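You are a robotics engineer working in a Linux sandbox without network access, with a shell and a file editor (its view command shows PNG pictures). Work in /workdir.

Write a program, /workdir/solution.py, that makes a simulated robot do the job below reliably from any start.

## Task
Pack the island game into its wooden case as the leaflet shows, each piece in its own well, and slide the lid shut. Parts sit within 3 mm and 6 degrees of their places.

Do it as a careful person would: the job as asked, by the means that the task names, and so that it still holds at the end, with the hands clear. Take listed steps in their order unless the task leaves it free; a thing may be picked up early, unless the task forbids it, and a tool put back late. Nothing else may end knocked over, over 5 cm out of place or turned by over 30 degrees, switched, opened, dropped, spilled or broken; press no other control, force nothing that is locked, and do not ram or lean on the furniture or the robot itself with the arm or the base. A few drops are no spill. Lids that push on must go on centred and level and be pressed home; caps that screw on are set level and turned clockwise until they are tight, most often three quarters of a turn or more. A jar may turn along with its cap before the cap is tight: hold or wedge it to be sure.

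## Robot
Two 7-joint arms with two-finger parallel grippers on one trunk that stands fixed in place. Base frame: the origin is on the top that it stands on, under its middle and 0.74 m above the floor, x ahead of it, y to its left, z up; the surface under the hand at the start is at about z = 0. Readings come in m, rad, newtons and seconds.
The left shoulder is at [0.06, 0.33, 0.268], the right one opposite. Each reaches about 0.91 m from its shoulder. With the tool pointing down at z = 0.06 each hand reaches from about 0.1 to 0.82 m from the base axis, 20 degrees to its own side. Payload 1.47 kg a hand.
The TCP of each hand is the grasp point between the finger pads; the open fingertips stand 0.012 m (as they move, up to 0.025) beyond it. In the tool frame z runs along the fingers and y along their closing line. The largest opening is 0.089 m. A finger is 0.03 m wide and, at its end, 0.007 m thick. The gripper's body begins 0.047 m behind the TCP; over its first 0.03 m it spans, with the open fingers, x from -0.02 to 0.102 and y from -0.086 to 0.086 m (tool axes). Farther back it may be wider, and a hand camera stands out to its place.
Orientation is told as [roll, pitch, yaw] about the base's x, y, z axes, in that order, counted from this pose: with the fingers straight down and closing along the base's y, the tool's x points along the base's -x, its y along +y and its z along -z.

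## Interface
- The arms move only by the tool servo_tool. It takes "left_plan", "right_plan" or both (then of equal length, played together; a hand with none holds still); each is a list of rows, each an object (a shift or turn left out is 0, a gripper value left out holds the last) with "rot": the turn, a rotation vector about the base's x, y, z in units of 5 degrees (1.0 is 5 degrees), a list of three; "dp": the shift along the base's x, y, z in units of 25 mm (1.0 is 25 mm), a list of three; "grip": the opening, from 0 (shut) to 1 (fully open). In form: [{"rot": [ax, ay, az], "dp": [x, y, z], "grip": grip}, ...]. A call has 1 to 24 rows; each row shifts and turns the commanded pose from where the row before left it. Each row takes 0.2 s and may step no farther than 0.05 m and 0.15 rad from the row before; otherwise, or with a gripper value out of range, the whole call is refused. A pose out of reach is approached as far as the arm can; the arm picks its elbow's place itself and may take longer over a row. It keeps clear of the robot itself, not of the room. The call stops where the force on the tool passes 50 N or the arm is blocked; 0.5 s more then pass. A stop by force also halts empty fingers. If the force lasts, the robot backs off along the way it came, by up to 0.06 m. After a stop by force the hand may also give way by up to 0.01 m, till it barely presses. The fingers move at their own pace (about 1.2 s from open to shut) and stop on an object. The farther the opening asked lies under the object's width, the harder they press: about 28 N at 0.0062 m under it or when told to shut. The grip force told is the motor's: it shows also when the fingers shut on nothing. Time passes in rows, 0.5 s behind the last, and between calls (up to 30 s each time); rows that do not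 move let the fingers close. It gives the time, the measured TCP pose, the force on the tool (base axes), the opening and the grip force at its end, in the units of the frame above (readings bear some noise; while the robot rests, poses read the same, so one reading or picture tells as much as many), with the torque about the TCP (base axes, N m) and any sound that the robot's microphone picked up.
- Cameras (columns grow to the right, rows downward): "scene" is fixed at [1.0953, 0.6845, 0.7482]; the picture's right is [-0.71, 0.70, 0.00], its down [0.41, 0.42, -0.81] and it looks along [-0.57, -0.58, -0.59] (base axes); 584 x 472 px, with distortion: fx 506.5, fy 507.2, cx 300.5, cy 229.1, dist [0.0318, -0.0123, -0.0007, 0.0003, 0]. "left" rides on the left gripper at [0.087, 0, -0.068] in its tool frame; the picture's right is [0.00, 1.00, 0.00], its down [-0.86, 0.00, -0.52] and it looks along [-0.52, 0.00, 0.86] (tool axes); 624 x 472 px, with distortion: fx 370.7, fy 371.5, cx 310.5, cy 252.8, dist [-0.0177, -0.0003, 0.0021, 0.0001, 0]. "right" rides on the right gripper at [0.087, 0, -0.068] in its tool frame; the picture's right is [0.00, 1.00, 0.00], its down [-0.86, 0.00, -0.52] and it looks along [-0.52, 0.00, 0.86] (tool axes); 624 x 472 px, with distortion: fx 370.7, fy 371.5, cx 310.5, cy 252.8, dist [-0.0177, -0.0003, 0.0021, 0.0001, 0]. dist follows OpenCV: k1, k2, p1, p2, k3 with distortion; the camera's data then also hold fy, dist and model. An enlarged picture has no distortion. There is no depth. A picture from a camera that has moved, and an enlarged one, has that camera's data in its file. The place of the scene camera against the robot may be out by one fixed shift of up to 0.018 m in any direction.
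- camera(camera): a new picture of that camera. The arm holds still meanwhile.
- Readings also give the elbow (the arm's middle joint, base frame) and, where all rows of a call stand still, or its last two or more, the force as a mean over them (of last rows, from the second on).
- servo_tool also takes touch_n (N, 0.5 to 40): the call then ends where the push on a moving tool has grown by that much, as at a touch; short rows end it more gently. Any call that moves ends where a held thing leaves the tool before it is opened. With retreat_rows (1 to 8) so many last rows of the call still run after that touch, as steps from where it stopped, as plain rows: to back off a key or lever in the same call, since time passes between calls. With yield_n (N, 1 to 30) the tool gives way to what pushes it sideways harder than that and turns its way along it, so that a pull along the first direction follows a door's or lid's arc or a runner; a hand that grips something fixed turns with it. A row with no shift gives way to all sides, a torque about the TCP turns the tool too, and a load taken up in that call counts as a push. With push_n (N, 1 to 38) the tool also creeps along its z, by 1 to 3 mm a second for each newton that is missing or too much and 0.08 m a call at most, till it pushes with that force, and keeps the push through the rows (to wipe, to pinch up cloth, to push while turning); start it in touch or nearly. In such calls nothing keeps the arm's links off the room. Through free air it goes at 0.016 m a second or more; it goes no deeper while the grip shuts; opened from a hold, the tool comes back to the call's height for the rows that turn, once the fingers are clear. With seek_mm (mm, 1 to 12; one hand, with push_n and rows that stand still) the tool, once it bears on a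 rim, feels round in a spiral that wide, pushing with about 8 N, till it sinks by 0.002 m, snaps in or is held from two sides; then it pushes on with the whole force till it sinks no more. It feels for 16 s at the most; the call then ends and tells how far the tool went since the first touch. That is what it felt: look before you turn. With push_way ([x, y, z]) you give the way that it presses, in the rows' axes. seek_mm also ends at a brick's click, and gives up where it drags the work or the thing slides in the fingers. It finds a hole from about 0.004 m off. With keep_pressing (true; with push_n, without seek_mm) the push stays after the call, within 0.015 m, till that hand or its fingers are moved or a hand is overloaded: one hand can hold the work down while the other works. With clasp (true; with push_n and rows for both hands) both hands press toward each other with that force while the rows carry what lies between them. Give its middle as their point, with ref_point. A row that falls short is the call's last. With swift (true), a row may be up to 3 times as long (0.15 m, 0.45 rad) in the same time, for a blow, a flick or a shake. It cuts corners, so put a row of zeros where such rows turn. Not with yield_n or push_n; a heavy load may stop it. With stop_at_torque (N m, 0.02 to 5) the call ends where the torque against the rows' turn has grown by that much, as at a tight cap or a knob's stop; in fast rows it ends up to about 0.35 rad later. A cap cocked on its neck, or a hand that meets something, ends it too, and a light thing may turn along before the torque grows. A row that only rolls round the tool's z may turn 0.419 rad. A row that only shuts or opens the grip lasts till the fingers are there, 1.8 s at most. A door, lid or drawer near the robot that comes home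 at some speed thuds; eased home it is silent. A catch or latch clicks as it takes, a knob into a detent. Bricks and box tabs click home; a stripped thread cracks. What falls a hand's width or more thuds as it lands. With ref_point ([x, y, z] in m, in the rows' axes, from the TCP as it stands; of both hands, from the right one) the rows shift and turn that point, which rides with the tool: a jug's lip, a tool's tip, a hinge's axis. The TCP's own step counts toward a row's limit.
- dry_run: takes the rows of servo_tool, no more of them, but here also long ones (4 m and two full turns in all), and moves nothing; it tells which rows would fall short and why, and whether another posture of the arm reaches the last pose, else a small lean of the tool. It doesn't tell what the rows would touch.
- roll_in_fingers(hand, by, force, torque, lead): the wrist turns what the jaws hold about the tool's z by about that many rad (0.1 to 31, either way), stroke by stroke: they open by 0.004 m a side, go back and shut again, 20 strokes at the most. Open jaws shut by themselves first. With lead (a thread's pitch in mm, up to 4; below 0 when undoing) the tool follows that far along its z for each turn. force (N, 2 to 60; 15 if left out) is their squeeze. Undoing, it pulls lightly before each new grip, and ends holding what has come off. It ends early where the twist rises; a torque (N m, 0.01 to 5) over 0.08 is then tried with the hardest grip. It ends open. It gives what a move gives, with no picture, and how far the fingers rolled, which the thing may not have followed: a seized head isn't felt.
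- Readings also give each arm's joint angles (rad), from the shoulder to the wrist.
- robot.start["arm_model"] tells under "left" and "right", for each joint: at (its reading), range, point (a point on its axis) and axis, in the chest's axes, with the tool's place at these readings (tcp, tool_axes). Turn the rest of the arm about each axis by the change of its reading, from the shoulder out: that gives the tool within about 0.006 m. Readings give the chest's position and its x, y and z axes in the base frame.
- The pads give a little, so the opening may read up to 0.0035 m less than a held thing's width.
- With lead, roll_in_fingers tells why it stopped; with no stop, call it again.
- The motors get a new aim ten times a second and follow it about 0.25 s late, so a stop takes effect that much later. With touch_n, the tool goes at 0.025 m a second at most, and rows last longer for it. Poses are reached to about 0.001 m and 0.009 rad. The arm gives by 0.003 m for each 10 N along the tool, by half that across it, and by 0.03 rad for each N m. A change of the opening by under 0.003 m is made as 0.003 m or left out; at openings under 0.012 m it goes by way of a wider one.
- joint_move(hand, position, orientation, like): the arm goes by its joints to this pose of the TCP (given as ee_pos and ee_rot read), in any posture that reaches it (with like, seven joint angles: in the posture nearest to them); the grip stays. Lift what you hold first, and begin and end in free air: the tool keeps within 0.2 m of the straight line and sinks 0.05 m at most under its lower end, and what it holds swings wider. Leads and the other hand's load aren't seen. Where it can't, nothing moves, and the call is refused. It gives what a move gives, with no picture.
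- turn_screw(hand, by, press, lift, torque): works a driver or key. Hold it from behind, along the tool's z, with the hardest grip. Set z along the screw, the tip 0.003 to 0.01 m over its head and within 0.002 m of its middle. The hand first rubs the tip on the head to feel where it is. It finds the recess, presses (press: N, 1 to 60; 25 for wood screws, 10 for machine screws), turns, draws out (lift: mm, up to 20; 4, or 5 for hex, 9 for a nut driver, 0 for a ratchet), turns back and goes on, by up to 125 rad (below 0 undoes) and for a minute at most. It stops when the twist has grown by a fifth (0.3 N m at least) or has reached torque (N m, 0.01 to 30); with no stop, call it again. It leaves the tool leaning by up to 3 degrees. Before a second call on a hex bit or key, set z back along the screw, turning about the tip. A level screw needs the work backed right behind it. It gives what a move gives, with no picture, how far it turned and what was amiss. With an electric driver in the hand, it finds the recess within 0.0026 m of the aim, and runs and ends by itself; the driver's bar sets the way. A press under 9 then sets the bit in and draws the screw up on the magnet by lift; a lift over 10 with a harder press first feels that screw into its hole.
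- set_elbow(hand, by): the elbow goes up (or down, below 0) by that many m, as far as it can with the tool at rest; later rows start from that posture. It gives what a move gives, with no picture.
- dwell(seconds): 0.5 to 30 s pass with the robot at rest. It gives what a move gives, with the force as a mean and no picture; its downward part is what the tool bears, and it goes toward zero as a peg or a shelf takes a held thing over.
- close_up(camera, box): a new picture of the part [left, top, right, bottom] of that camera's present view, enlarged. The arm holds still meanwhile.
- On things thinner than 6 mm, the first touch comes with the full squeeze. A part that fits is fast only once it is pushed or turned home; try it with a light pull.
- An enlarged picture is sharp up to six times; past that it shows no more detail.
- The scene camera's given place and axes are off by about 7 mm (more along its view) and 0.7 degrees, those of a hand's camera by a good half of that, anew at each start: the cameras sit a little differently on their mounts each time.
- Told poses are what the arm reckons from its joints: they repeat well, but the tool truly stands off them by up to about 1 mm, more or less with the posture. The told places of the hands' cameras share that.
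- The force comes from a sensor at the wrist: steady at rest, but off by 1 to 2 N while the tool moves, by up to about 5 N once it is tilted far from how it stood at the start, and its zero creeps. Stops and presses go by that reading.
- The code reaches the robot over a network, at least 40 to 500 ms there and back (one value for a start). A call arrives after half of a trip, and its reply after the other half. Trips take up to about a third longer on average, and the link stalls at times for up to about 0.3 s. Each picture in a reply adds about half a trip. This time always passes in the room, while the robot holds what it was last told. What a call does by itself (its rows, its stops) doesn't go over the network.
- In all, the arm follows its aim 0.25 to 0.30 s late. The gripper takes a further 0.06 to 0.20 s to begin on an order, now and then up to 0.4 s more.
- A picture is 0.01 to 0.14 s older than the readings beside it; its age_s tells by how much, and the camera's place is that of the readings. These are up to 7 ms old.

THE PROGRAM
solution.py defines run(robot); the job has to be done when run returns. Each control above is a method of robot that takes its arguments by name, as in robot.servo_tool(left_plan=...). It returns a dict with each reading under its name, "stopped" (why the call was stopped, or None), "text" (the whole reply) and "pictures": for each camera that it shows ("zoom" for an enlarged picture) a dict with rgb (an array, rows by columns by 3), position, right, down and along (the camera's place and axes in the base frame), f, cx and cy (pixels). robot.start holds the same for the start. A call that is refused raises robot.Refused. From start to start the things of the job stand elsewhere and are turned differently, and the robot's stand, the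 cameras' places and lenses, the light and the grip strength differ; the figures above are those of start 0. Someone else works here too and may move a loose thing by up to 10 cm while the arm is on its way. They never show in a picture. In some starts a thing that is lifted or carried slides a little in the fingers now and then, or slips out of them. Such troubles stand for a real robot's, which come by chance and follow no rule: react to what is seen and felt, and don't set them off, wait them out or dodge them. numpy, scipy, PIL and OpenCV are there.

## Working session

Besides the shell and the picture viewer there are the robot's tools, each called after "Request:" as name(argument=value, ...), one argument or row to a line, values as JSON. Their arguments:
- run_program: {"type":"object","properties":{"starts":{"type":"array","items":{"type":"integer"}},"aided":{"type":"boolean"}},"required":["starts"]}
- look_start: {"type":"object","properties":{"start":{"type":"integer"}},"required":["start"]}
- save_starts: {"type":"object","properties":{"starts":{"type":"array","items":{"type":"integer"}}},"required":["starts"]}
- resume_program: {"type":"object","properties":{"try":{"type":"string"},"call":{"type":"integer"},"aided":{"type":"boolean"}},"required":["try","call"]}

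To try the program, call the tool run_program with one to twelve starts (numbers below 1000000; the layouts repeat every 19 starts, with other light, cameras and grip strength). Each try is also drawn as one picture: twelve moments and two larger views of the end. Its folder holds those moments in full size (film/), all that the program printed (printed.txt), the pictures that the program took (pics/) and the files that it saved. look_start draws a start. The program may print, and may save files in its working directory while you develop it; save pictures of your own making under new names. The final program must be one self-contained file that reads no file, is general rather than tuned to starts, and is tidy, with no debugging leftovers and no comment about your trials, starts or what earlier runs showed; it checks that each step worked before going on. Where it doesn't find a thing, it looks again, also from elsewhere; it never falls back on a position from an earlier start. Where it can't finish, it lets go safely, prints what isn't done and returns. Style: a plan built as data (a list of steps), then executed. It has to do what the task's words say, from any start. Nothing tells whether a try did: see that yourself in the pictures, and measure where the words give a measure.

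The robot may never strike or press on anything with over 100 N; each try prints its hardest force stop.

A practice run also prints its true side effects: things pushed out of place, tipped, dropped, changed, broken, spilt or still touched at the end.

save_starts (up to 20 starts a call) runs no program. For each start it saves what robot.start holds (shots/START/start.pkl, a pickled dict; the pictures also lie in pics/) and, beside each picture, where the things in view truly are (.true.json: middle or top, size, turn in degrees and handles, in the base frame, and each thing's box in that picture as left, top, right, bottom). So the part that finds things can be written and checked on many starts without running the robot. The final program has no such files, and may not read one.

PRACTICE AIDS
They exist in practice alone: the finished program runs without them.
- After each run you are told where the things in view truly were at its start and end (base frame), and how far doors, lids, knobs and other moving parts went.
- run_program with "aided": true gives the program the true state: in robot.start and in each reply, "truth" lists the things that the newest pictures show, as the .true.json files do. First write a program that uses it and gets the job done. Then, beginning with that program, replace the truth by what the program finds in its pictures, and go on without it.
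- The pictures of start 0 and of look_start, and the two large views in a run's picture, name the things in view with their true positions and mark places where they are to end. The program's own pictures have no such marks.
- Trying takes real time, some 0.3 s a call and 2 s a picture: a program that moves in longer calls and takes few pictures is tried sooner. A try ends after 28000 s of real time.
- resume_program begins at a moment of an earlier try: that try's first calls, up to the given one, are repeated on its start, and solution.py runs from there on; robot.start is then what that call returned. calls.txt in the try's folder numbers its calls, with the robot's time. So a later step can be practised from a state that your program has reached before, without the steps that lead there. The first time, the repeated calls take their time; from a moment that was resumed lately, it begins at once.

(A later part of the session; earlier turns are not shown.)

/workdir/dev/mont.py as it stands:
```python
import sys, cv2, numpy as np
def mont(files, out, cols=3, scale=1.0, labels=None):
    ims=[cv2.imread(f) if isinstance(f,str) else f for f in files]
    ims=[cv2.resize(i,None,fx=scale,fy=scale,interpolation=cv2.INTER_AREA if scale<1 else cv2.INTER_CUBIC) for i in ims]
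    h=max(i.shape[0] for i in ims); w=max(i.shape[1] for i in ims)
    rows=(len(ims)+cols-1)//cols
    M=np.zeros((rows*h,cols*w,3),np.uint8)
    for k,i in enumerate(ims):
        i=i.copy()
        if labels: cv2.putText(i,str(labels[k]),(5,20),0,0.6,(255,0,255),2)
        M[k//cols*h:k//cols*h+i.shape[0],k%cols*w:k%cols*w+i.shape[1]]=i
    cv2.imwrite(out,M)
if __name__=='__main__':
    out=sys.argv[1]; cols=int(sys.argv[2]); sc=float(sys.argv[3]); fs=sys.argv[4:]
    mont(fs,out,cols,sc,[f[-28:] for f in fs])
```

Request:
run_program(
  starts=[17],
  aided=true,
)

```text
start 17: the program ran to its end; ended at 4 s after 11 calls; force stops 0; side effects: none; picture: runs/002_start17/film.png
truly, at the start (base frame, m): game case middle [0.504, 0.092, 0.032], turned -83.0 degrees; player box middle [0.43, -0.185, 0.023], turned 90.0 degrees; player box middle [0.43, -0.315, 0.023], turned 90.0 degrees; player box middle [0.43, -0.12, 0.023], turned 90.0 degrees; player box middle [0.43, -0.25, 0.023], turned 90.0 degrees; card deck middle [0.515, -0.16, 0.027], turned 90.0 degrees; card deck middle [0.515, -0.275, 0.027], turned 90.0 degrees; sand timer middle [0.6, -0.283, 0.017], turned -180.0 degrees; game die middle [0.6, -0.185, 0.015], turned 90.0 degrees; game die middle [0.61, 0.428, 0.015], turned 94.0 degrees; coin pot middle [0.615, 0.348, 0.022], turned 94.0 degrees; lighthouse pawn middle [0.6, -0.12, 0.026], turned 90.0 degrees; sliding lid middle [0.468, 0.419, 0.028], turned 94.0 degrees; island game tray middle [0.515, -0.215, 0.008], turned 90.0 degrees; island game leaflet middle [0.244, 0.011, 0.133], turned 87.0 degrees; island game tray middle [0.51, 0.421, 0.009], turned 94.0 degrees
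truly, at the end (base frame, m): game case middle [0.504, 0.092, 0.032], turned -83.0 degrees; player box middle [0.43, -0.185, 0.023], turned 90.0 degrees; player box middle [0.43, -0.315, 0.023], turned 90.0 degrees; player box middle [0.43, -0.12, 0.023], turned 90.0 degrees; player box middle [0.43, -0.25, 0.023], turned 90.0 degrees; card deck middle [0.515, -0.16, 0.027], turned 90.0 degrees; card deck middle [0.515, -0.275, 0.027], turned 90.0 degrees; sand timer middle [0.6, -0.283, 0.017], turned -180.0 degrees; game die middle [0.6, -0.185, 0.015], turned 90.0 degrees; game die middle [0.61, 0.428, 0.015], turned 94.0 degrees; coin pot middle [0.615, 0.348, 0.022], turned 94.0 degrees; lighthouse pawn middle [0.6, -0.12, 0.026], turned 90.0 degrees; sliding lid middle [0.468, 0.419, 0.028], turned 94.0 degrees; green shorts middle [0.286, -0.512, 0.036], its own corners (two of the hem, then the upper outer ends) [[0.246, -0.56, 0.005], [0.356, -0.541, 0.005], [0.373, -0.563, 0.03], [0.243, -0.603, 0.009]], the middle of its top edge [0.371, -0.52, 0.049], 19% lying open; clothes basket middle [0.295, -0.51, 0.043], turned 90.0 degrees; island game tray middle [0.51, 0.421, 0.009], turned 94.0 degrees
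er_gap', 'right_grasp_force', 'right_joint angles', 'right_elbow', "left joints allow a turn about the tool's z of", "right joints allow a turn about the tool's z of", 'chest position', 'chest axes', 'truth', 'pictures']) dict_keys([])
[{'name': 'game case', 'centre': [0.504, 0.092, 0.032], 'size': [0.24, 0.17, 0.064], 'yaw': -83.0, 'tilt': 0, 'foot_top_z': [0.0, 0.064]}, {'name': 'player box', 'centre': [0.43, -0.185, 0.023], 'size': [0.032, 0.042, 0.036], 'yaw': 90.0, 'tilt': 0, 'foot_top_z': [0.005, 0.041]}, {'name': 'player box', 'centre': [0.43, -0.315, 0.023], 'size': [0.032, 0.042, 0.036], 'yaw': 90.0, 'tilt': 0, 'foot_top_z': [0.005, 0.041]}, {'name': 'player box', 'centre': [0.43, -0.12, 0.023], 'size': [0.032, 0.042, 0.036], 'yaw': 90.0, 'tilt': 0, 'foot_top_z': [0.005, 0.041]}, {'name': 'player box', 'centre': [0.43, -0.25, 0.023], 'size': [0.032, 0.042, 0.036], 'yaw': 90.0, 'tilt': 0, 'foot_top_z': [0.005, 0.041]}, {'name': 'card deck', 'centre': [0.515, -0.16, 0.027], 'size': [0.068, 0.018, 0.044], 'yaw': 90.0, 'tilt': 0, 'foot_top_z': [0.005, 0.049]}, {'name': 'card deck', 'centre': [0.515, -0.275, 0.027], 'size': [0.068, 0.018, 0.044], 'yaw': 90.0, 'tilt': 0, 'foot_top_z': [0.005, 0.049]}, {'name': 'sand timer', 'centre': [0.6, -0.283, 0.017], 'size': [0.028, 0.024, 0.075], 'yaw': -180.0, 'tilt': 90, 'foot_top_z': [0.005, 0.029]}, {'name': 'game die', 'centre': [0.6, -0.185, 0.015], 'size': [0.02, 0.02, 0.02], 'yaw': 90.0, 'tilt': 0, 'foot_top_z': [0.005, 0.025]}, {'name': 'game die', 'centre': [0.61, 0.428, 0.015], 'size': [0.02, 0.02, 0.02], 'yaw': 94.0, 'tilt': 0, 'foot_top_z': [0.005, 0.025]}, {'name': 'coin pot', 'centre': [0.615, 0.348, 0.022], 'size': [0.03, 0.03, 0.033], 'yaw': 94.0, 'tilt': 0, 'foot_top_z': [0.005, 0.038]}, {'name': 'lighthouse pawn',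 'centre': [0.6, -0.12, 0.026], 'size': [0.02, 0.02, 0.041], 'yaw': 90.0, 'tilt': 0, 'foot_top_z': [0.005, 0.046]}, {'name': 'sliding lid', 'centre': [0.468, 0.419, 0.028], 'size': [0.231, 0.161, 0.021], 'yaw': 94.0, 'tilt': 0, 'foot_top_z': [0.017, 0.038]}, {'name': 'island game tray', 'centre': [0.515, -0.215, 0.008], 'size': [0.29, 0.29, 0.016], 'yaw': 90.0, 'tilt': 0, 'foot_top_z': [0.0, 0.016]}, {'name': 'island game leaflet', 'centre': [0.244, 0.011, 0.133], 'size': [0.42, 0.193, 0.265], 'yaw': 87.0, 'tilt': 0, 'foot_top_z': [0.0, 0.265]}, {'name': 'island game tray', 'centre': [0.51, 0.421, 0.009], 'size': [0.29, 0.29, 0.017], 'yaw': 94.0, 'tilt': 0, 'foot_top_z': [0.0, 0.017]}]
```

```bash
cd /workdir; ls -R runs/002_start17 | head -60; head -c 2500 runs/002_start17/printed.txt; cat runs/002_start17/calls.txt | head -5
```

```text
runs/002_start17:
calls.txt
film
film.png
hand.pkl
hand.png
leaf.pkl
leaf.png
leaf1.pkl
leaf1.png
leaf2.pkl
leaf2.png
leaf3.pkl
leaf3.png
leaf4.pkl
leaf4.png
leaf5.pkl
leaf5.png
leaf6.pkl
leaf6.png
leaf7.pkl
leaf7.png
leaf8.pkl
leaf8.png
pics
printed.txt
solution.py

runs/002_start17/film:
00_0s.png
01_0s.png
02_0s.png
03_0s.png
04_0s.png
05_0s.png
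06_4s.png
07_4s.png
08_4s.png
09_4s.png
10_4s.png
11_4s.png

runs/002_start17/pics:
000_left.json
000_left.png
000_right.json
000_right.png
000_scene.json
000_scene.png
001_zoom.json
001_zoom.png
003_zoom.json
003_zoom.png
004_zoom.json
004_zoom.png
005_zoom.json
005_zoom.png
006_zoom.json
006_zoom.png
007_zoom.json
1.96 times; it has an f, cx and cy of its own {'position': array([ 0.9349, -0.4478,  0.8676]), 'right': array([0.8475, 0.5307, 0.    ]), 'down': array([ 0.4145, -0.662 , -0.6245]), 'along': array([-0.3314,  0.5293, -0.7811]), 'f': 1013.7, 'cx': 98.7, 'cy': 449.2, 'age_s': 0.031} (475, 584, 3)
time_s: 2.8
left_ee_pos: [0.3998, 0.5005, 0.3499]
left_ee_rot: [-0.002, -0.002, 0.002]
left_contact_force: [0.1, 0.2, 0.0]
left_torque: [-0.03, 0.01, 0.01]
left_finger_gap: 0.0888
left_grasp_force: 0.1
left_joint angles: [1.201, -1.038, -0.925, 1.946, -0.803, 1.868, -2.831]
left_elbow: [0.0131, 0.566, 0.4439]
right_ee_pos: [0.3993, -0.4509, 0.3495]
right_ee_rot: [0.003, 0.0, 0.0]
right_contact_force: [0.1, -0.1, 0.0]
right_torque: [0.02, 0.02, 0.0]
right_finger_gap: 0.0888
right_grasp_force: 0.0
right_joint angles: [0.744, -0.634, -0.77, 2.058, -0.421, 1.567, -3.061]
right_elbow: [-0.0209, -0.4539, 0.5271]
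left joints allow a turn about the tool's z of: [0.698, -6.283]
right joints allow a turn about the tool's z of: [6.283, -0.873]
chest position: [0.0001, -0.0, 0.268]
chest axes: [[1.0, 0.0, 0.0], [0.0, 1.0, 0.0], [0.0, 0.0, 1.0]] dict_keys(['stopped', 'text', 'time_s', 'left_ee_pos', 'left_ee_rot', 'left_contact_force', 'left_torque', 'left_finger_gap', 'left_grasp_force', 'left_joint angles', 'left_elbow', 'right_ee_pos', 'right_ee_rot', 'right_contact_force', 'right_torque', 'right_finger_gap', 'right_grasp_force', 'right_joint angles', 'right_elbow', "left joints allow a turn about the tool's z of", "right joints allow a turn about the tool's z of", 'chest position', 'chest axes', 'truth', 'pictures']) dict_keys([])
[{'name': 'game case', 'centre': [0.504, 0.092, 0.032], 'size': [0.24, 0.17, 0.064], 'yaw': -83.0, 'tilt': 0, 'foot_top_z': [0.0, 0.064]}, {'name': 'player box', 'centre': [0.43, -0.185, 0.023], 'size': [0.032, 0.042, 0.036], 'yaw': 90.0, 'tilt': 0, 'foot_top_z': [0.005, 0.041]}, {'name': 'player box', 'centre': [0.43, -0.315, 0.023], 'size': [0.032, 0.042, 0.036], 'yaw': 90.0, 'tilt': 0, 'foot_top_z': [0.005, 0.041]}, {'name': 'player box', 'centre': [0.43, -0.12, 0.023], 'size': [0.032, 0.042, 0.036], 'yaw': 90.0, 'tilt': 0, 'foot_top_z': [0.005, 0.041]}, {'name': 'player box', 'centre': [0.43, -0.25, 0.023], 'size': [0.032, 0.042, 0.036], 'yaw': 90.0, 'tilt': 0, 'foot_top_z': [0.005, 0.041]}, {'name': 'card deck', 'centre': [0.515, -0.16, 0.027], 'size': [0.068, 0.018, 0.044], 'yaw': 90.0, 'tilt': 0, 'foot_top_z': [0.005, 0.049]}, {'name': 'card d1 0.1 s close_up
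2 2.8 s servo_tool
3 2.8 s close_up
4 3.0 s close_up
5 3.1 s close_up
```

View /workdir/runs/002_start17/leaf.png

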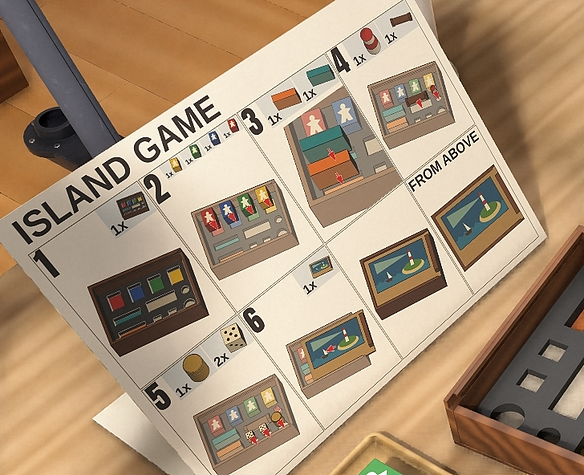

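```bash
cd /workdir; cat > dev/leaf.py <<'E'
import pickle, numpy as np, cv2
yaw=np.radians(87); c=np.array([0.244,0.011,0.133])
ux=np.array([np.cos(yaw),np.sin(yaw),0]); f=np.array([np.sin(yaw),-np.cos(yaw),0])
dn=f*0.193+np.array([0,0,-0.265]); dn/=np.linalg.norm(dn)
res=0.00024
a,b=np.meshgrid(np.arange(-0.23,0.23,res),np.arange(-0.16,0.18,res))
P=c+a[...,None]*ux+b[...,None]*dn
out=None
for n in ['leaf']+['leaf%d'%k for k in range(1,9)]:
    p=pickle.load(open(f'runs/002_start17/{n}.pkl','rb'))
    d=P-p['position']; z=d@p['along']; u=(p['cx']+p['f']*(d@p['right'])/z).astype('f4'); v=(p['cy']+p['f']*(d@p['down'])/z).astype('f4')
    im=cv2.remap(p['rgb'],u,v,cv2.INTER_CUBIC); h,w=p['rgb'].shape[:2]
    m=(u>2)&(v>2)&(u<w-3)&(v<h-3)
    if out is None: out=im
    else: out[m]=im[m]
cv2.imwrite('dev/m.png',out[:,:,::-1])
E
python3 dev/leaf.py
```

```text
(no output)
```

View /workdir/dev/m.png

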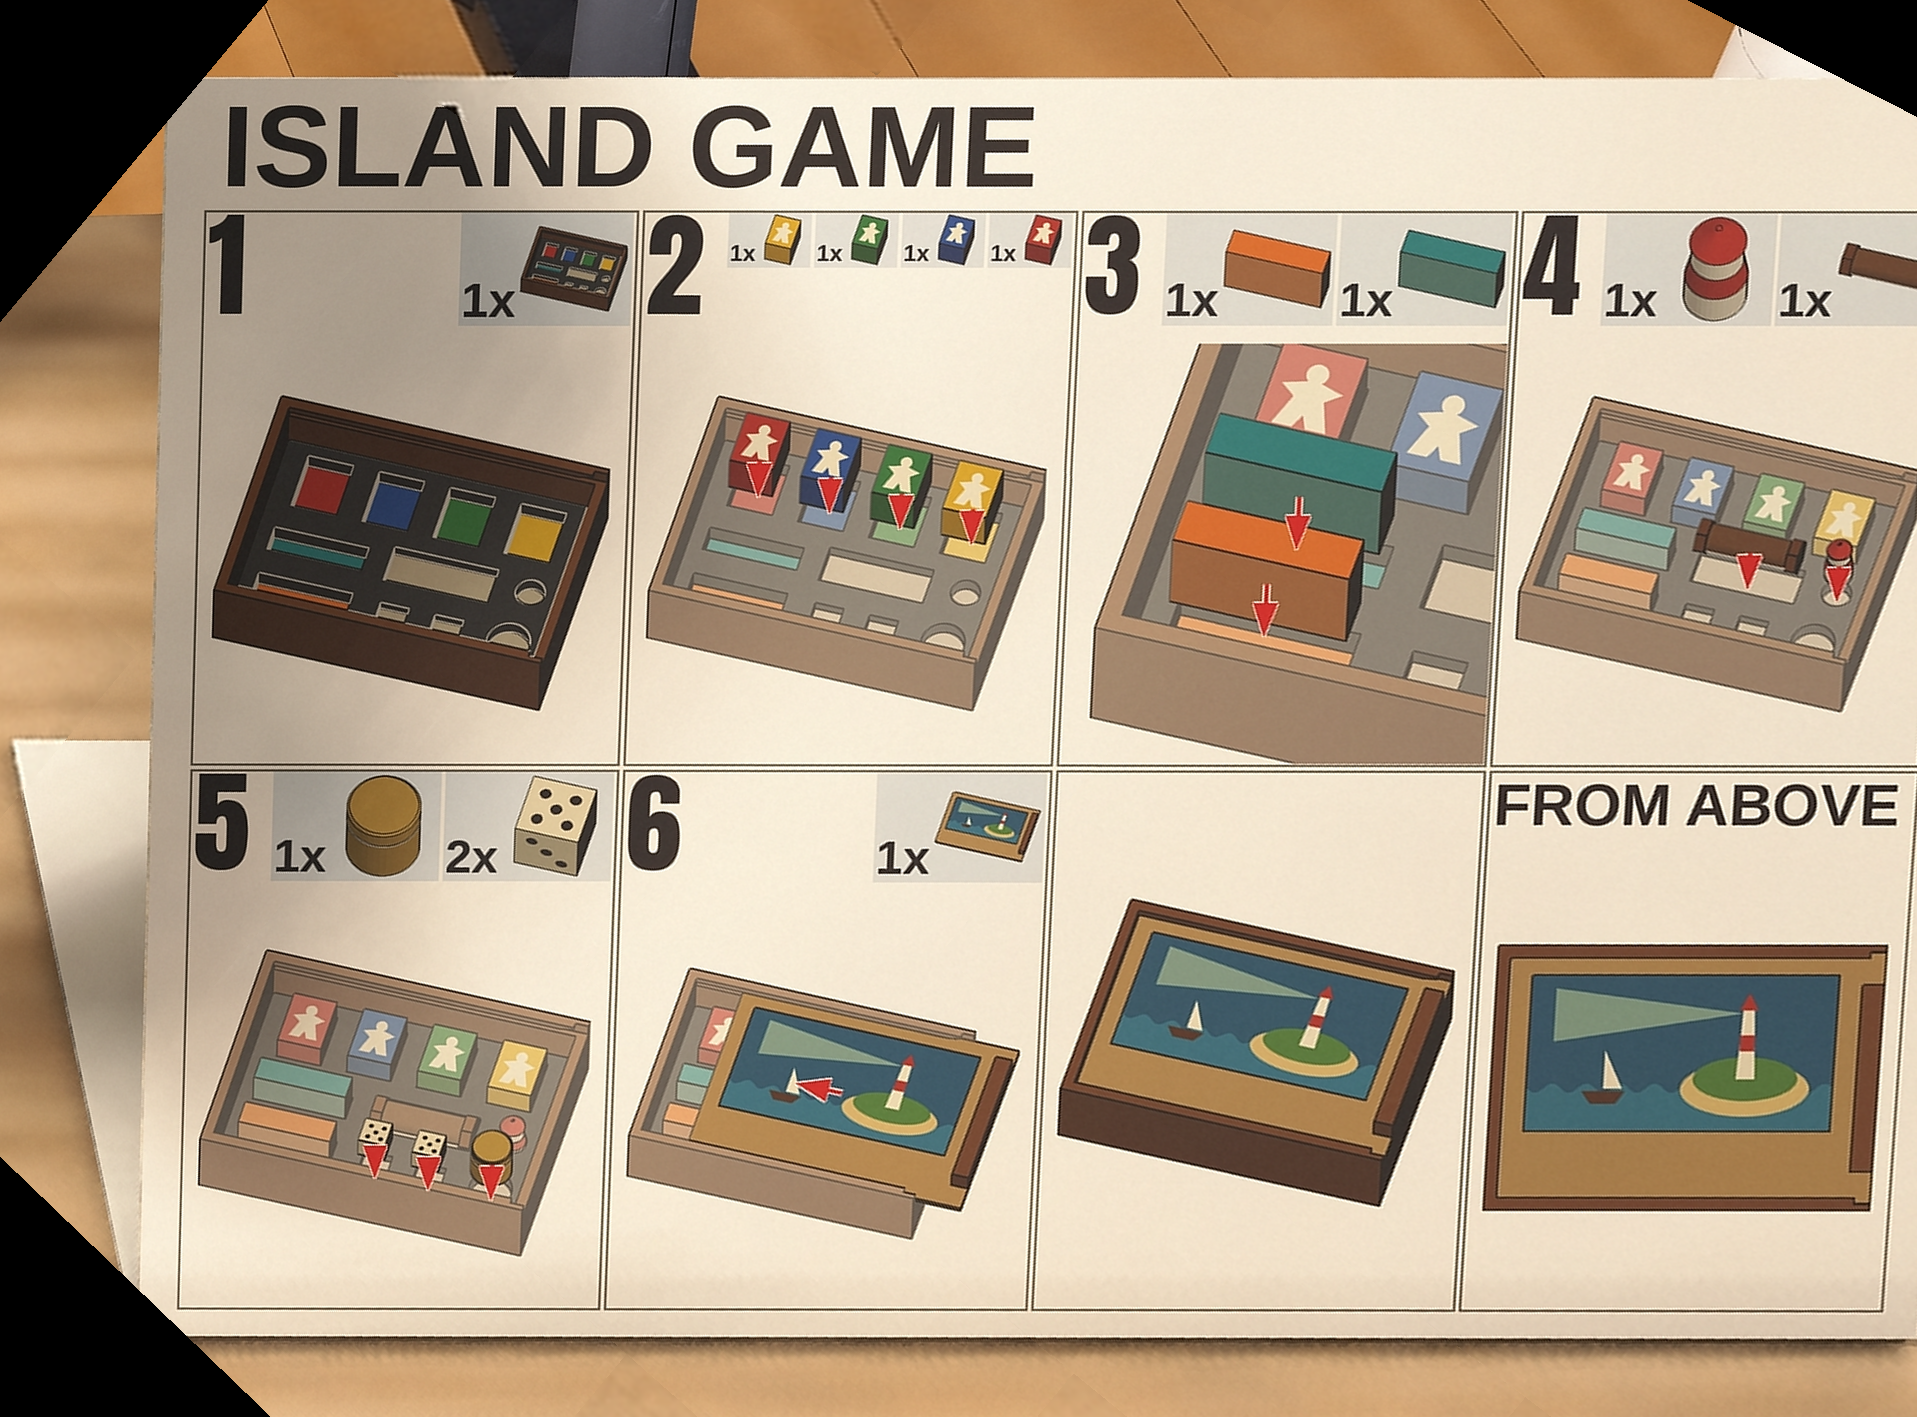

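```bash
cd /workdir; cat > dev/xlib.py <<'E'
import numpy as np, cv2, pickle, time
from scipy.spatial.transform import Rotation as Rot
DOWN=np.diag([-1.,1,-1])
def ori(yaw=0,pitch=0,roll=0):
    return Rot.from_euler('xyz',[roll,pitch,yaw],degrees=True).as_matrix()@DOWN
class X:
    def __init__(s,robot):
        s.r=robot; s.st=robot.start; s.truth=robot.start.get('truth'); s.n=0
    def pose(s,h): return np.array(s.st[h+'_ee_pos']),Rot.from_euler('xyz',s.st[h+'_ee_rot']).as_matrix()@DOWN
    def rows(s,h,p,R=None,grip=None,step=0.04,n=None):
        p0,R0=s.pose(h)
        rv=np.zeros(3) if R is None else Rot.from_matrix(R@R0.T).as_rotvec()
        d=np.array(p)-p0
        n=n or int(max(1,np.ceil(np.linalg.norm(d)/step),np.ceil(np.linalg.norm(rv)/0.14)))
        row={'dp':list(d/n/0.025),'rot':list(np.degrees(rv)/5/n)}
        if grip is not None: row['grip']=grip
        return [row]*n
    def servo(s,h,rows,**k):
        for i in range(0,len(rows),24):
            s.st=s.r.servo_tool(**{h+'_plan':rows[i:i+24]},**k)
            if s.st['stopped']: print('STOP',s.st['stopped']); break
        return s.st
    def go(s,h,p,R=None,grip=None,step=0.04,**k):
        s.servo(h,s.rows(h,p,R,grip,step),**k); s.show(h,'go %s'%np.round(p,4)); return s.st
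    def grip(s,h,gap):
        s.servo(h,[{'grip':gap/0.089}]); s.show(h,'grip %.4f'%gap)
    def show(s,h,t=''):
        st=s.st; print(st['time_s'],h,t,st[h+'_ee_pos'],st[h+'_ee_rot'],'F',st[h+'_contact_force'],'T',st[h+'_torque'],'gap',st[h+'_finger_gap'],st[h+'_grasp_force'],[l for l in st['text'].split('\n') if 'sound' in l or 'heard' in l])
    def pic(s,c,name,box=None):
        r=s.r.camera(camera=c) if box is None else s.r.close_up(camera=c,box=[int(b) for b in box])
        p=dict(r['pictures'][c if box is None else 'zoom']); p['cam']=c
        p['state']={k:v for k,v in s.st.items() if k not in('pictures','text','arm_model')}; p['truth']=r.get('truth')
        if box is None: s.last=p
        cv2.imwrite(name+'.png',p['rgb'][:,:,::-1]); pickle.dump(p,open(name+'.pkl','wb')); return p
    def zoom(s,c,name,pt,half,p=None):
        p=p or s.last; d=np.array(pt)-p['position']; z=d@p['along']
        u=p['cx']+p['f']*(d@p['right'])/z; v=p['cy']+p['f']*(d@p['down'])/z
        H,W=p['rgb'].shape[:2]; a=half*p['f']/z; b=a*H/W
        return s.pic(c,name,[max(0,u-a),max(0,v-b),min(W,u+a),min(H,v+b)])
    def T(s,name): return [t for t in s.truth if name in t['name']]
    def view(s,h,pt,dist,yaw=0,pitch=0,roll=0):
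        R=ori(yaw,pitch,roll); cam=np.array(pt)-dist*R@np.array([-0.5175,0,0.8557])
        return s.go(h,cam-R@np.array([0.087,0,-0.068]),R)
E
cat > dev/e1.py <<'E'
def run(robot):
    x=X(robot)
    c=np.array(x.T('case')[0]['centre']); lid=np.array(x.T('lid')[0]['centre'])
    x.view('left',lid,0.30,0,25); x.pic('left','lid_top')
    x.view('right',c+[0.02,0,0],0.26,0,31); x.pic('right','case_top')
    x.zoom('right','case_z',c,0.14)
    k=0
    for dx in(-0.04,0.04):
        for dy in (-0.065,0.065):
            k+=1; x.zoom('right','case_z%d'%k,c+[dx,dy,0],0.075)
    # accumulation test
    p,R=x.pose('right')
    for i in range(3): x.servo('right',[{'dp':[0,0,0]}]); x.show('right','zero')
    for i in range(3): x.servo('right',[{'dp':[0.012,0,0]}]); x.show('right','0.3mm')
    x.go('right',[0.45,-0.1,0.2],ori())
    for i in range(3): x.go('right',[0.45,-0.1,0.2],ori())
    x.view('right',[0.53,-0.31,0.02],0.27,0,20); x.pic('right','tray_top')
    x.view('left',c+[0,0.11,0.03],0.17,-90,-10); x.pic('left','mouth')
    x.zoom('left','mouth1',c+[0.08,0.115,0.028],0.03); x.zoom('left','mouth2',c+[-0.078,0.12,0.028],0.03)
    x.go('left',[0.45,0.3,0.25],ori())
    x.go('right',[0.55,0.0,0.15],ori(-20))
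    x.pic('scene','s'); x.zoom('scene','grip_open',[0.53,0,0.25],0.22)
    x.grip('right',0.02); x.zoom('scene','grip_20',[0.55,0,0.18],0.09); x.pic('right','own20')
    x.go('right',[0.55,0.0,0.15],ori(70)); x.zoom('scene','grip_20b',[0.55,0,0.18],0.09,x.r.start['pictures']['scene'])
    x.grip('right',0.089); x.zoom('scene','grip_openb',[0.55,0,0.18],0.09,x.r.start['pictures']['scene'])
    x.zoom('scene','grip_openc',[0.55,0,0.25],0.22,x.r.start['pictures']['scene'])
E
cat dev/xlib.py dev/e1.py > solution.py
```

```text
(no output)
```

Request:
run_program(
  starts=[1],
  aided=true,
)

```text
start 1: the program ran to its end; ended at 36 s after 37 calls; force stops 0; side effects: game leaflet is still touched; picture: runs/003_start1/film.png
truly, at the start (base frame, m): game case middle [0.532, -0.003, 0.032], turned 88.0 degrees; player box middle [0.424, -0.283, 0.023], turned 90.0 degrees; player box middle [0.424, -0.413, 0.023], turned 90.0 degrees; player box middle [0.424, -0.218, 0.023], turned 90.0 degrees; player box middle [0.424, -0.348, 0.023], turned 90.0 degrees; card deck middle [0.509, -0.258, 0.027], turned 90.0 degrees; card deck middle [0.509, -0.373, 0.027], turned 90.0 degrees; sand timer middle [0.594, -0.38, 0.017], turned -180.0 degrees; game die middle [0.594, -0.282, 0.015], turned 90.0 degrees; game die middle [0.617, 0.293, 0.015], turned 89.0 degrees; coin pot middle [0.615, 0.213, 0.022], turned 89.0 degrees; lighthouse pawn middle [0.594, -0.217, 0.026], turned 90.0 degrees; sliding lid middle [0.475, 0.296, 0.028], turned 89.0 degrees; island game tray middle [0.517, 0.295, 0.009], turned 89.0 degrees; island game leaflet middle [0.202, -0.069, 0.133], turned 90.0 degrees; island game tray middle [0.509, -0.313, 0.008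], turned 90.0 degrees
truly, at the end (base frame, m): game case middle [0.532, -0.003, 0.032], turned 88.0 degrees; player box middle [0.424, -0.283, 0.023], turned 90.0 degrees; player box middle [0.424, -0.218, 0.023], turned 90.0 degrees; card deck middle [0.509, -0.258, 0.027], turned 90.0 degrees; card deck middle [0.509, -0.373, 0.027], turned 90.0 degrees; sand timer middle [0.594, -0.38, 0.017], turned -180.0 degrees; game die middle [0.594, -0.282, 0.015], turned 90.0 degrees; game die middle [0.617, 0.293, 0.015], turned 89.0 degrees; coin pot middle [0.615, 0.213, 0.022], turned 89.0 degrees; lighthouse pawn middle [0.594, -0.217, 0.026], turned 90.0 degrees; sliding lid middle [0.475, 0.296, 0.028], turned 89.0 degrees; island game tray middle [0.517, 0.295, 0.009], turned 89.0 degrees; island game leaflet middle [0.203, -0.071, 0.134], turned 90.0 degrees; island game tray middle [0.509, -0.313, 0.008], turned 90.0 degrees
 right go [ 0.5908 -0.003   0.1889] [0.5684, -0.0254, 0.1987] [0.002, 0.463, 0.002] F [0.2, -0.3, 0.2] T [0.05, 0.01, -0.02] gap 0.0889 0.0 []
5.9 right zero [0.5685, -0.0255, 0.1992] [0.002, 0.463, 0.0] F [0.1, -0.2, 0.1] T [0.03, 0.0, -0.01] gap 0.0889 0.0 []
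6.7 right zero [0.5685, -0.0256, 0.1992] [0.002, 0.463, 0.0] F [0.0, -0.3, 0.2] T [0.05, -0.02, -0.02] gap 0.0889 0.0 []
7.6 right zero [0.5685, -0.0255, 0.1992] [0.002, 0.463, 0.0] F [0.1, -0.2, 0.2] T [0.04, 0.0, -0.02] gap 0.0889 0.0 []
8.4 right 0.3mm [0.5695, -0.0263, 0.1988] [0.002, 0.463, 0.0] F [0.1, -0.1, 0.1] T [0.03, 0.0, -0.02] gap 0.0889 0.0 []
9.3 right 0.3mm [0.5693, -0.026, 0.199] [0.002, 0.463, 0.0] F [0.1, -0.1, 0.0] T [0.02, 0.01, -0.01] gap 0.0889 0.0 []
10.2 right 0.3mm [0.5693, -0.026, 0.199] [0.002, 0.463, 0.0] F [0.1, -0.3, 0.0] T [0.05, 0.02, -0.03] gap 0.0889 0.2 []
12.1 right go [ 0.45 -0.1   0.2 ] [0.45, -0.0996, 0.2006] [-0.002, 0.0, 0.002] F [0.1, -0.4, 0.2] T [0.05, 0.02, 0.0] gap 0.0889 0.0 []
12.9 right go [ 0.45 -0.1   0.2 ] [0.4501, -0.1002, 0.1994] [-0.004, 0.002, 0.002] F [0.0, -0.2, -0.1] T [0.02, 0.0, 0.0] gap 0.0889 0.1 []
13.7 right go [ 0.45 -0.1   0.2 ] [0.4504, -0.0995, 0.2007] [0.006, -0.002, -0.007] F [0.0, -0.1, 0.2] T [0.01, 0.0, 0.0] gap 0.0889 0.0 []
14.6 right go [ 0.45 -0.1   0.2 ] [0.4499, -0.1004, 0.2005] [-0.001, 0.002, 0.002] F [-0.1, 0.0, 0.0] T [0.01, -0.02, 0.0] gap 0.0889 0.1 []
16.6 right go [ 0.5362 -0.31    0.1912] [0.5371, -0.3083, 0.1923] [-0.002, 0.347, 0.0] F [-0.1, 0.1, 0.2] T [0.0, -0.03, 0.0] gap 0.0889 0.0 []
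19.2 left go [0.532  0.1214 0.1381] [0.5194, 0.1757, 0.166] [-0.103, 0.002, -1.087] F [0.0, -0.2, 0.2] T [0.03, 0.0, -0.01] gap 0.0889 0.1 []
22.0 left go [0.45 0.3  0.25] [0.4495, 0.2998, 0.25] [-0.002, -0.002, 0.005] F [0.1, -0.1, 0.1] T [0.01, 0.01, 0.0] gap 0.0889 0.1 []
24.4 right go [0.55 0.   0.15] [0.5498, 0.0005, 0.1505] [0.0, -0.002, -0.347] F [-0.2, -0.1, 0.2] T [0.02, -0.03, 0.0] gap 0.0889 0.0 []
26.6 right grip 0.0200 [0.5493, 0.0, 0.1502] [0.002, -0.002, -0.347] F [0.1, -0.3, 0.2] T [0.05, 0.0, 0.0] gap 0.02 0.1 []
STOP stopped in row 12 (right hand): the arm was blocked (upper arm on something outside); the commanded pose is now the measured one
33.3 right go [0.55 0.   0.15] [0.5491, 0.0042, 0.1623] [-0.024, -0.002, 1.045] F [-0.3, -0.1, -0.1] T [0.01, -0.05, 0.0] gap 0.02 0.0 []
35.4 right grip 0.0890 [0.5491, 0.0044, 0.1626] [-0.03, -0.004, 1.047] F [-0.2, -0.4, 0.1] T [0.04, -0.03, 0.0] gap 0.0884 0.1 []
```

```bash
cd /workdir; R=$(ls -d runs/*|tail -1); cat $R/printed.txt; python3 dev/mont.py dev/m.png 3 1 $R/{case_top,case_z,lid_top,tray_top,mouth,mouth1,mouth2,own20}.png;  python3 dev/mont.py dev/m2.png 3 1 $R/grip*.png
```

```text
1.6 left go [0.4929 0.296  0.2279] [0.4934, 0.2951, 0.2277] [-0.005, 0.436, 0.0] F [-0.1, -0.2, 0.6] T [0.03, -0.05, -0.02] gap 0.0889 0.0 []
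3.9 right go [ 0.5908 -0.003   0.1889] [0.5684, -0.0254, 0.1987] [0.002, 0.463, 0.002] F [0.2, -0.3, 0.2] T [0.05, 0.01, -0.02] gap 0.0889 0.0 []
5.9 right zero [0.5685, -0.0255, 0.1992] [0.002, 0.463, 0.0] F [0.1, -0.2, 0.1] T [0.03, 0.0, -0.01] gap 0.0889 0.0 []
6.7 right zero [0.5685, -0.0256, 0.1992] [0.002, 0.463, 0.0] F [0.0, -0.3, 0.2] T [0.05, -0.02, -0.02] gap 0.0889 0.0 []
7.6 right zero [0.5685, -0.0255, 0.1992] [0.002, 0.463, 0.0] F [0.1, -0.2, 0.2] T [0.04, 0.0, -0.02] gap 0.0889 0.0 []
8.4 right 0.3mm [0.5695, -0.0263, 0.1988] [0.002, 0.463, 0.0] F [0.1, -0.1, 0.1] T [0.03, 0.0, -0.02] gap 0.0889 0.0 []
9.3 right 0.3mm [0.5693, -0.026, 0.199] [0.002, 0.463, 0.0] F [0.1, -0.1, 0.0] T [0.02, 0.01, -0.01] gap 0.0889 0.0 []
10.2 right 0.3mm [0.5693, -0.026, 0.199] [0.002, 0.463, 0.0] F [0.1, -0.3, 0.0] T [0.05, 0.02, -0.03] gap 0.0889 0.2 []
12.1 right go [ 0.45 -0.1   0.2 ] [0.45, -0.0996, 0.2006] [-0.002, 0.0, 0.002] F [0.1, -0.4, 0.2] T [0.05, 0.02, 0.0] gap 0.0889 0.0 []
12.9 right go [ 0.45 -0.1   0.2 ] [0.4501, -0.1002, 0.1994] [-0.004, 0.002, 0.002] F [0.0, -0.2, -0.1] T [0.02, 0.0, 0.0] gap 0.0889 0.1 []
13.7 right go [ 0.45 -0.1   0.2 ] [0.4504, -0.0995, 0.2007] [0.006, -0.002, -0.007] F [0.0, -0.1, 0.2] T [0.01, 0.0, 0.0] gap 0.0889 0.0 []
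14.6 right go [ 0.45 -0.1   0.2 ] [0.4499, -0.1004, 0.2005] [-0.001, 0.002, 0.002] F [-0.1, 0.0, 0.0] T [0.01, -0.02, 0.0] gap 0.0889 0.1 []
16.6 right go [ 0.5362 -0.31    0.1912] [0.5371, -0.3083, 0.1923] [-0.002, 0.347, 0.0] F [-0.1, 0.1, 0.2] T [0.0, -0.03, 0.0] gap 0.0889 0.0 []
19.2 left go [0.532  0.1214 0.1381] [0.5194, 0.1757, 0.166] [-0.103, 0.002, -1.087] F [0.0, -0.2, 0.2] T [0.03, 0.0, -0.01] gap 0.0889 0.1 []
22.0 left go [0.45 0.3  0.25] [0.4495, 0.2998, 0.25] [-0.002, -0.002, 0.005] F [0.1, -0.1, 0.1] T [0.01, 0.01, 0.0] gap 0.0889 0.1 []
24.4 right go [0.55 0.   0.15] [0.5498, 0.0005, 0.1505] [0.0, -0.002, -0.347] F [-0.2, -0.1, 0.2] T [0.02, -0.03, 0.0] gap 0.0889 0.0 []
26.6 right grip 0.0200 [0.5493, 0.0, 0.1502] [0.002, -0.002, -0.347] F [0.1, -0.3, 0.2] T [0.05, 0.0, 0.0] gap 0.02 0.1 []
STOP stopped in row 12 (right hand): the arm was blocked (upper arm on something outside); the commanded pose is now the measured one
33.3 right go [0.55 0.   0.15] [0.5491, 0.0042, 0.1623] [-0.024, -0.002, 1.045] F [-0.3, -0.1, -0.1] T [0.01, -0.05, 0.0] gap 0.02 0.0 []
35.4 right grip 0.0890 [0.5491, 0.0044, 0.1626] [-0.03, -0.004, 1.047] F [-0.2, -0.4, 0.1] T [0.04, -0.03, 0.0] gap 0.0884 0.1 []
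```

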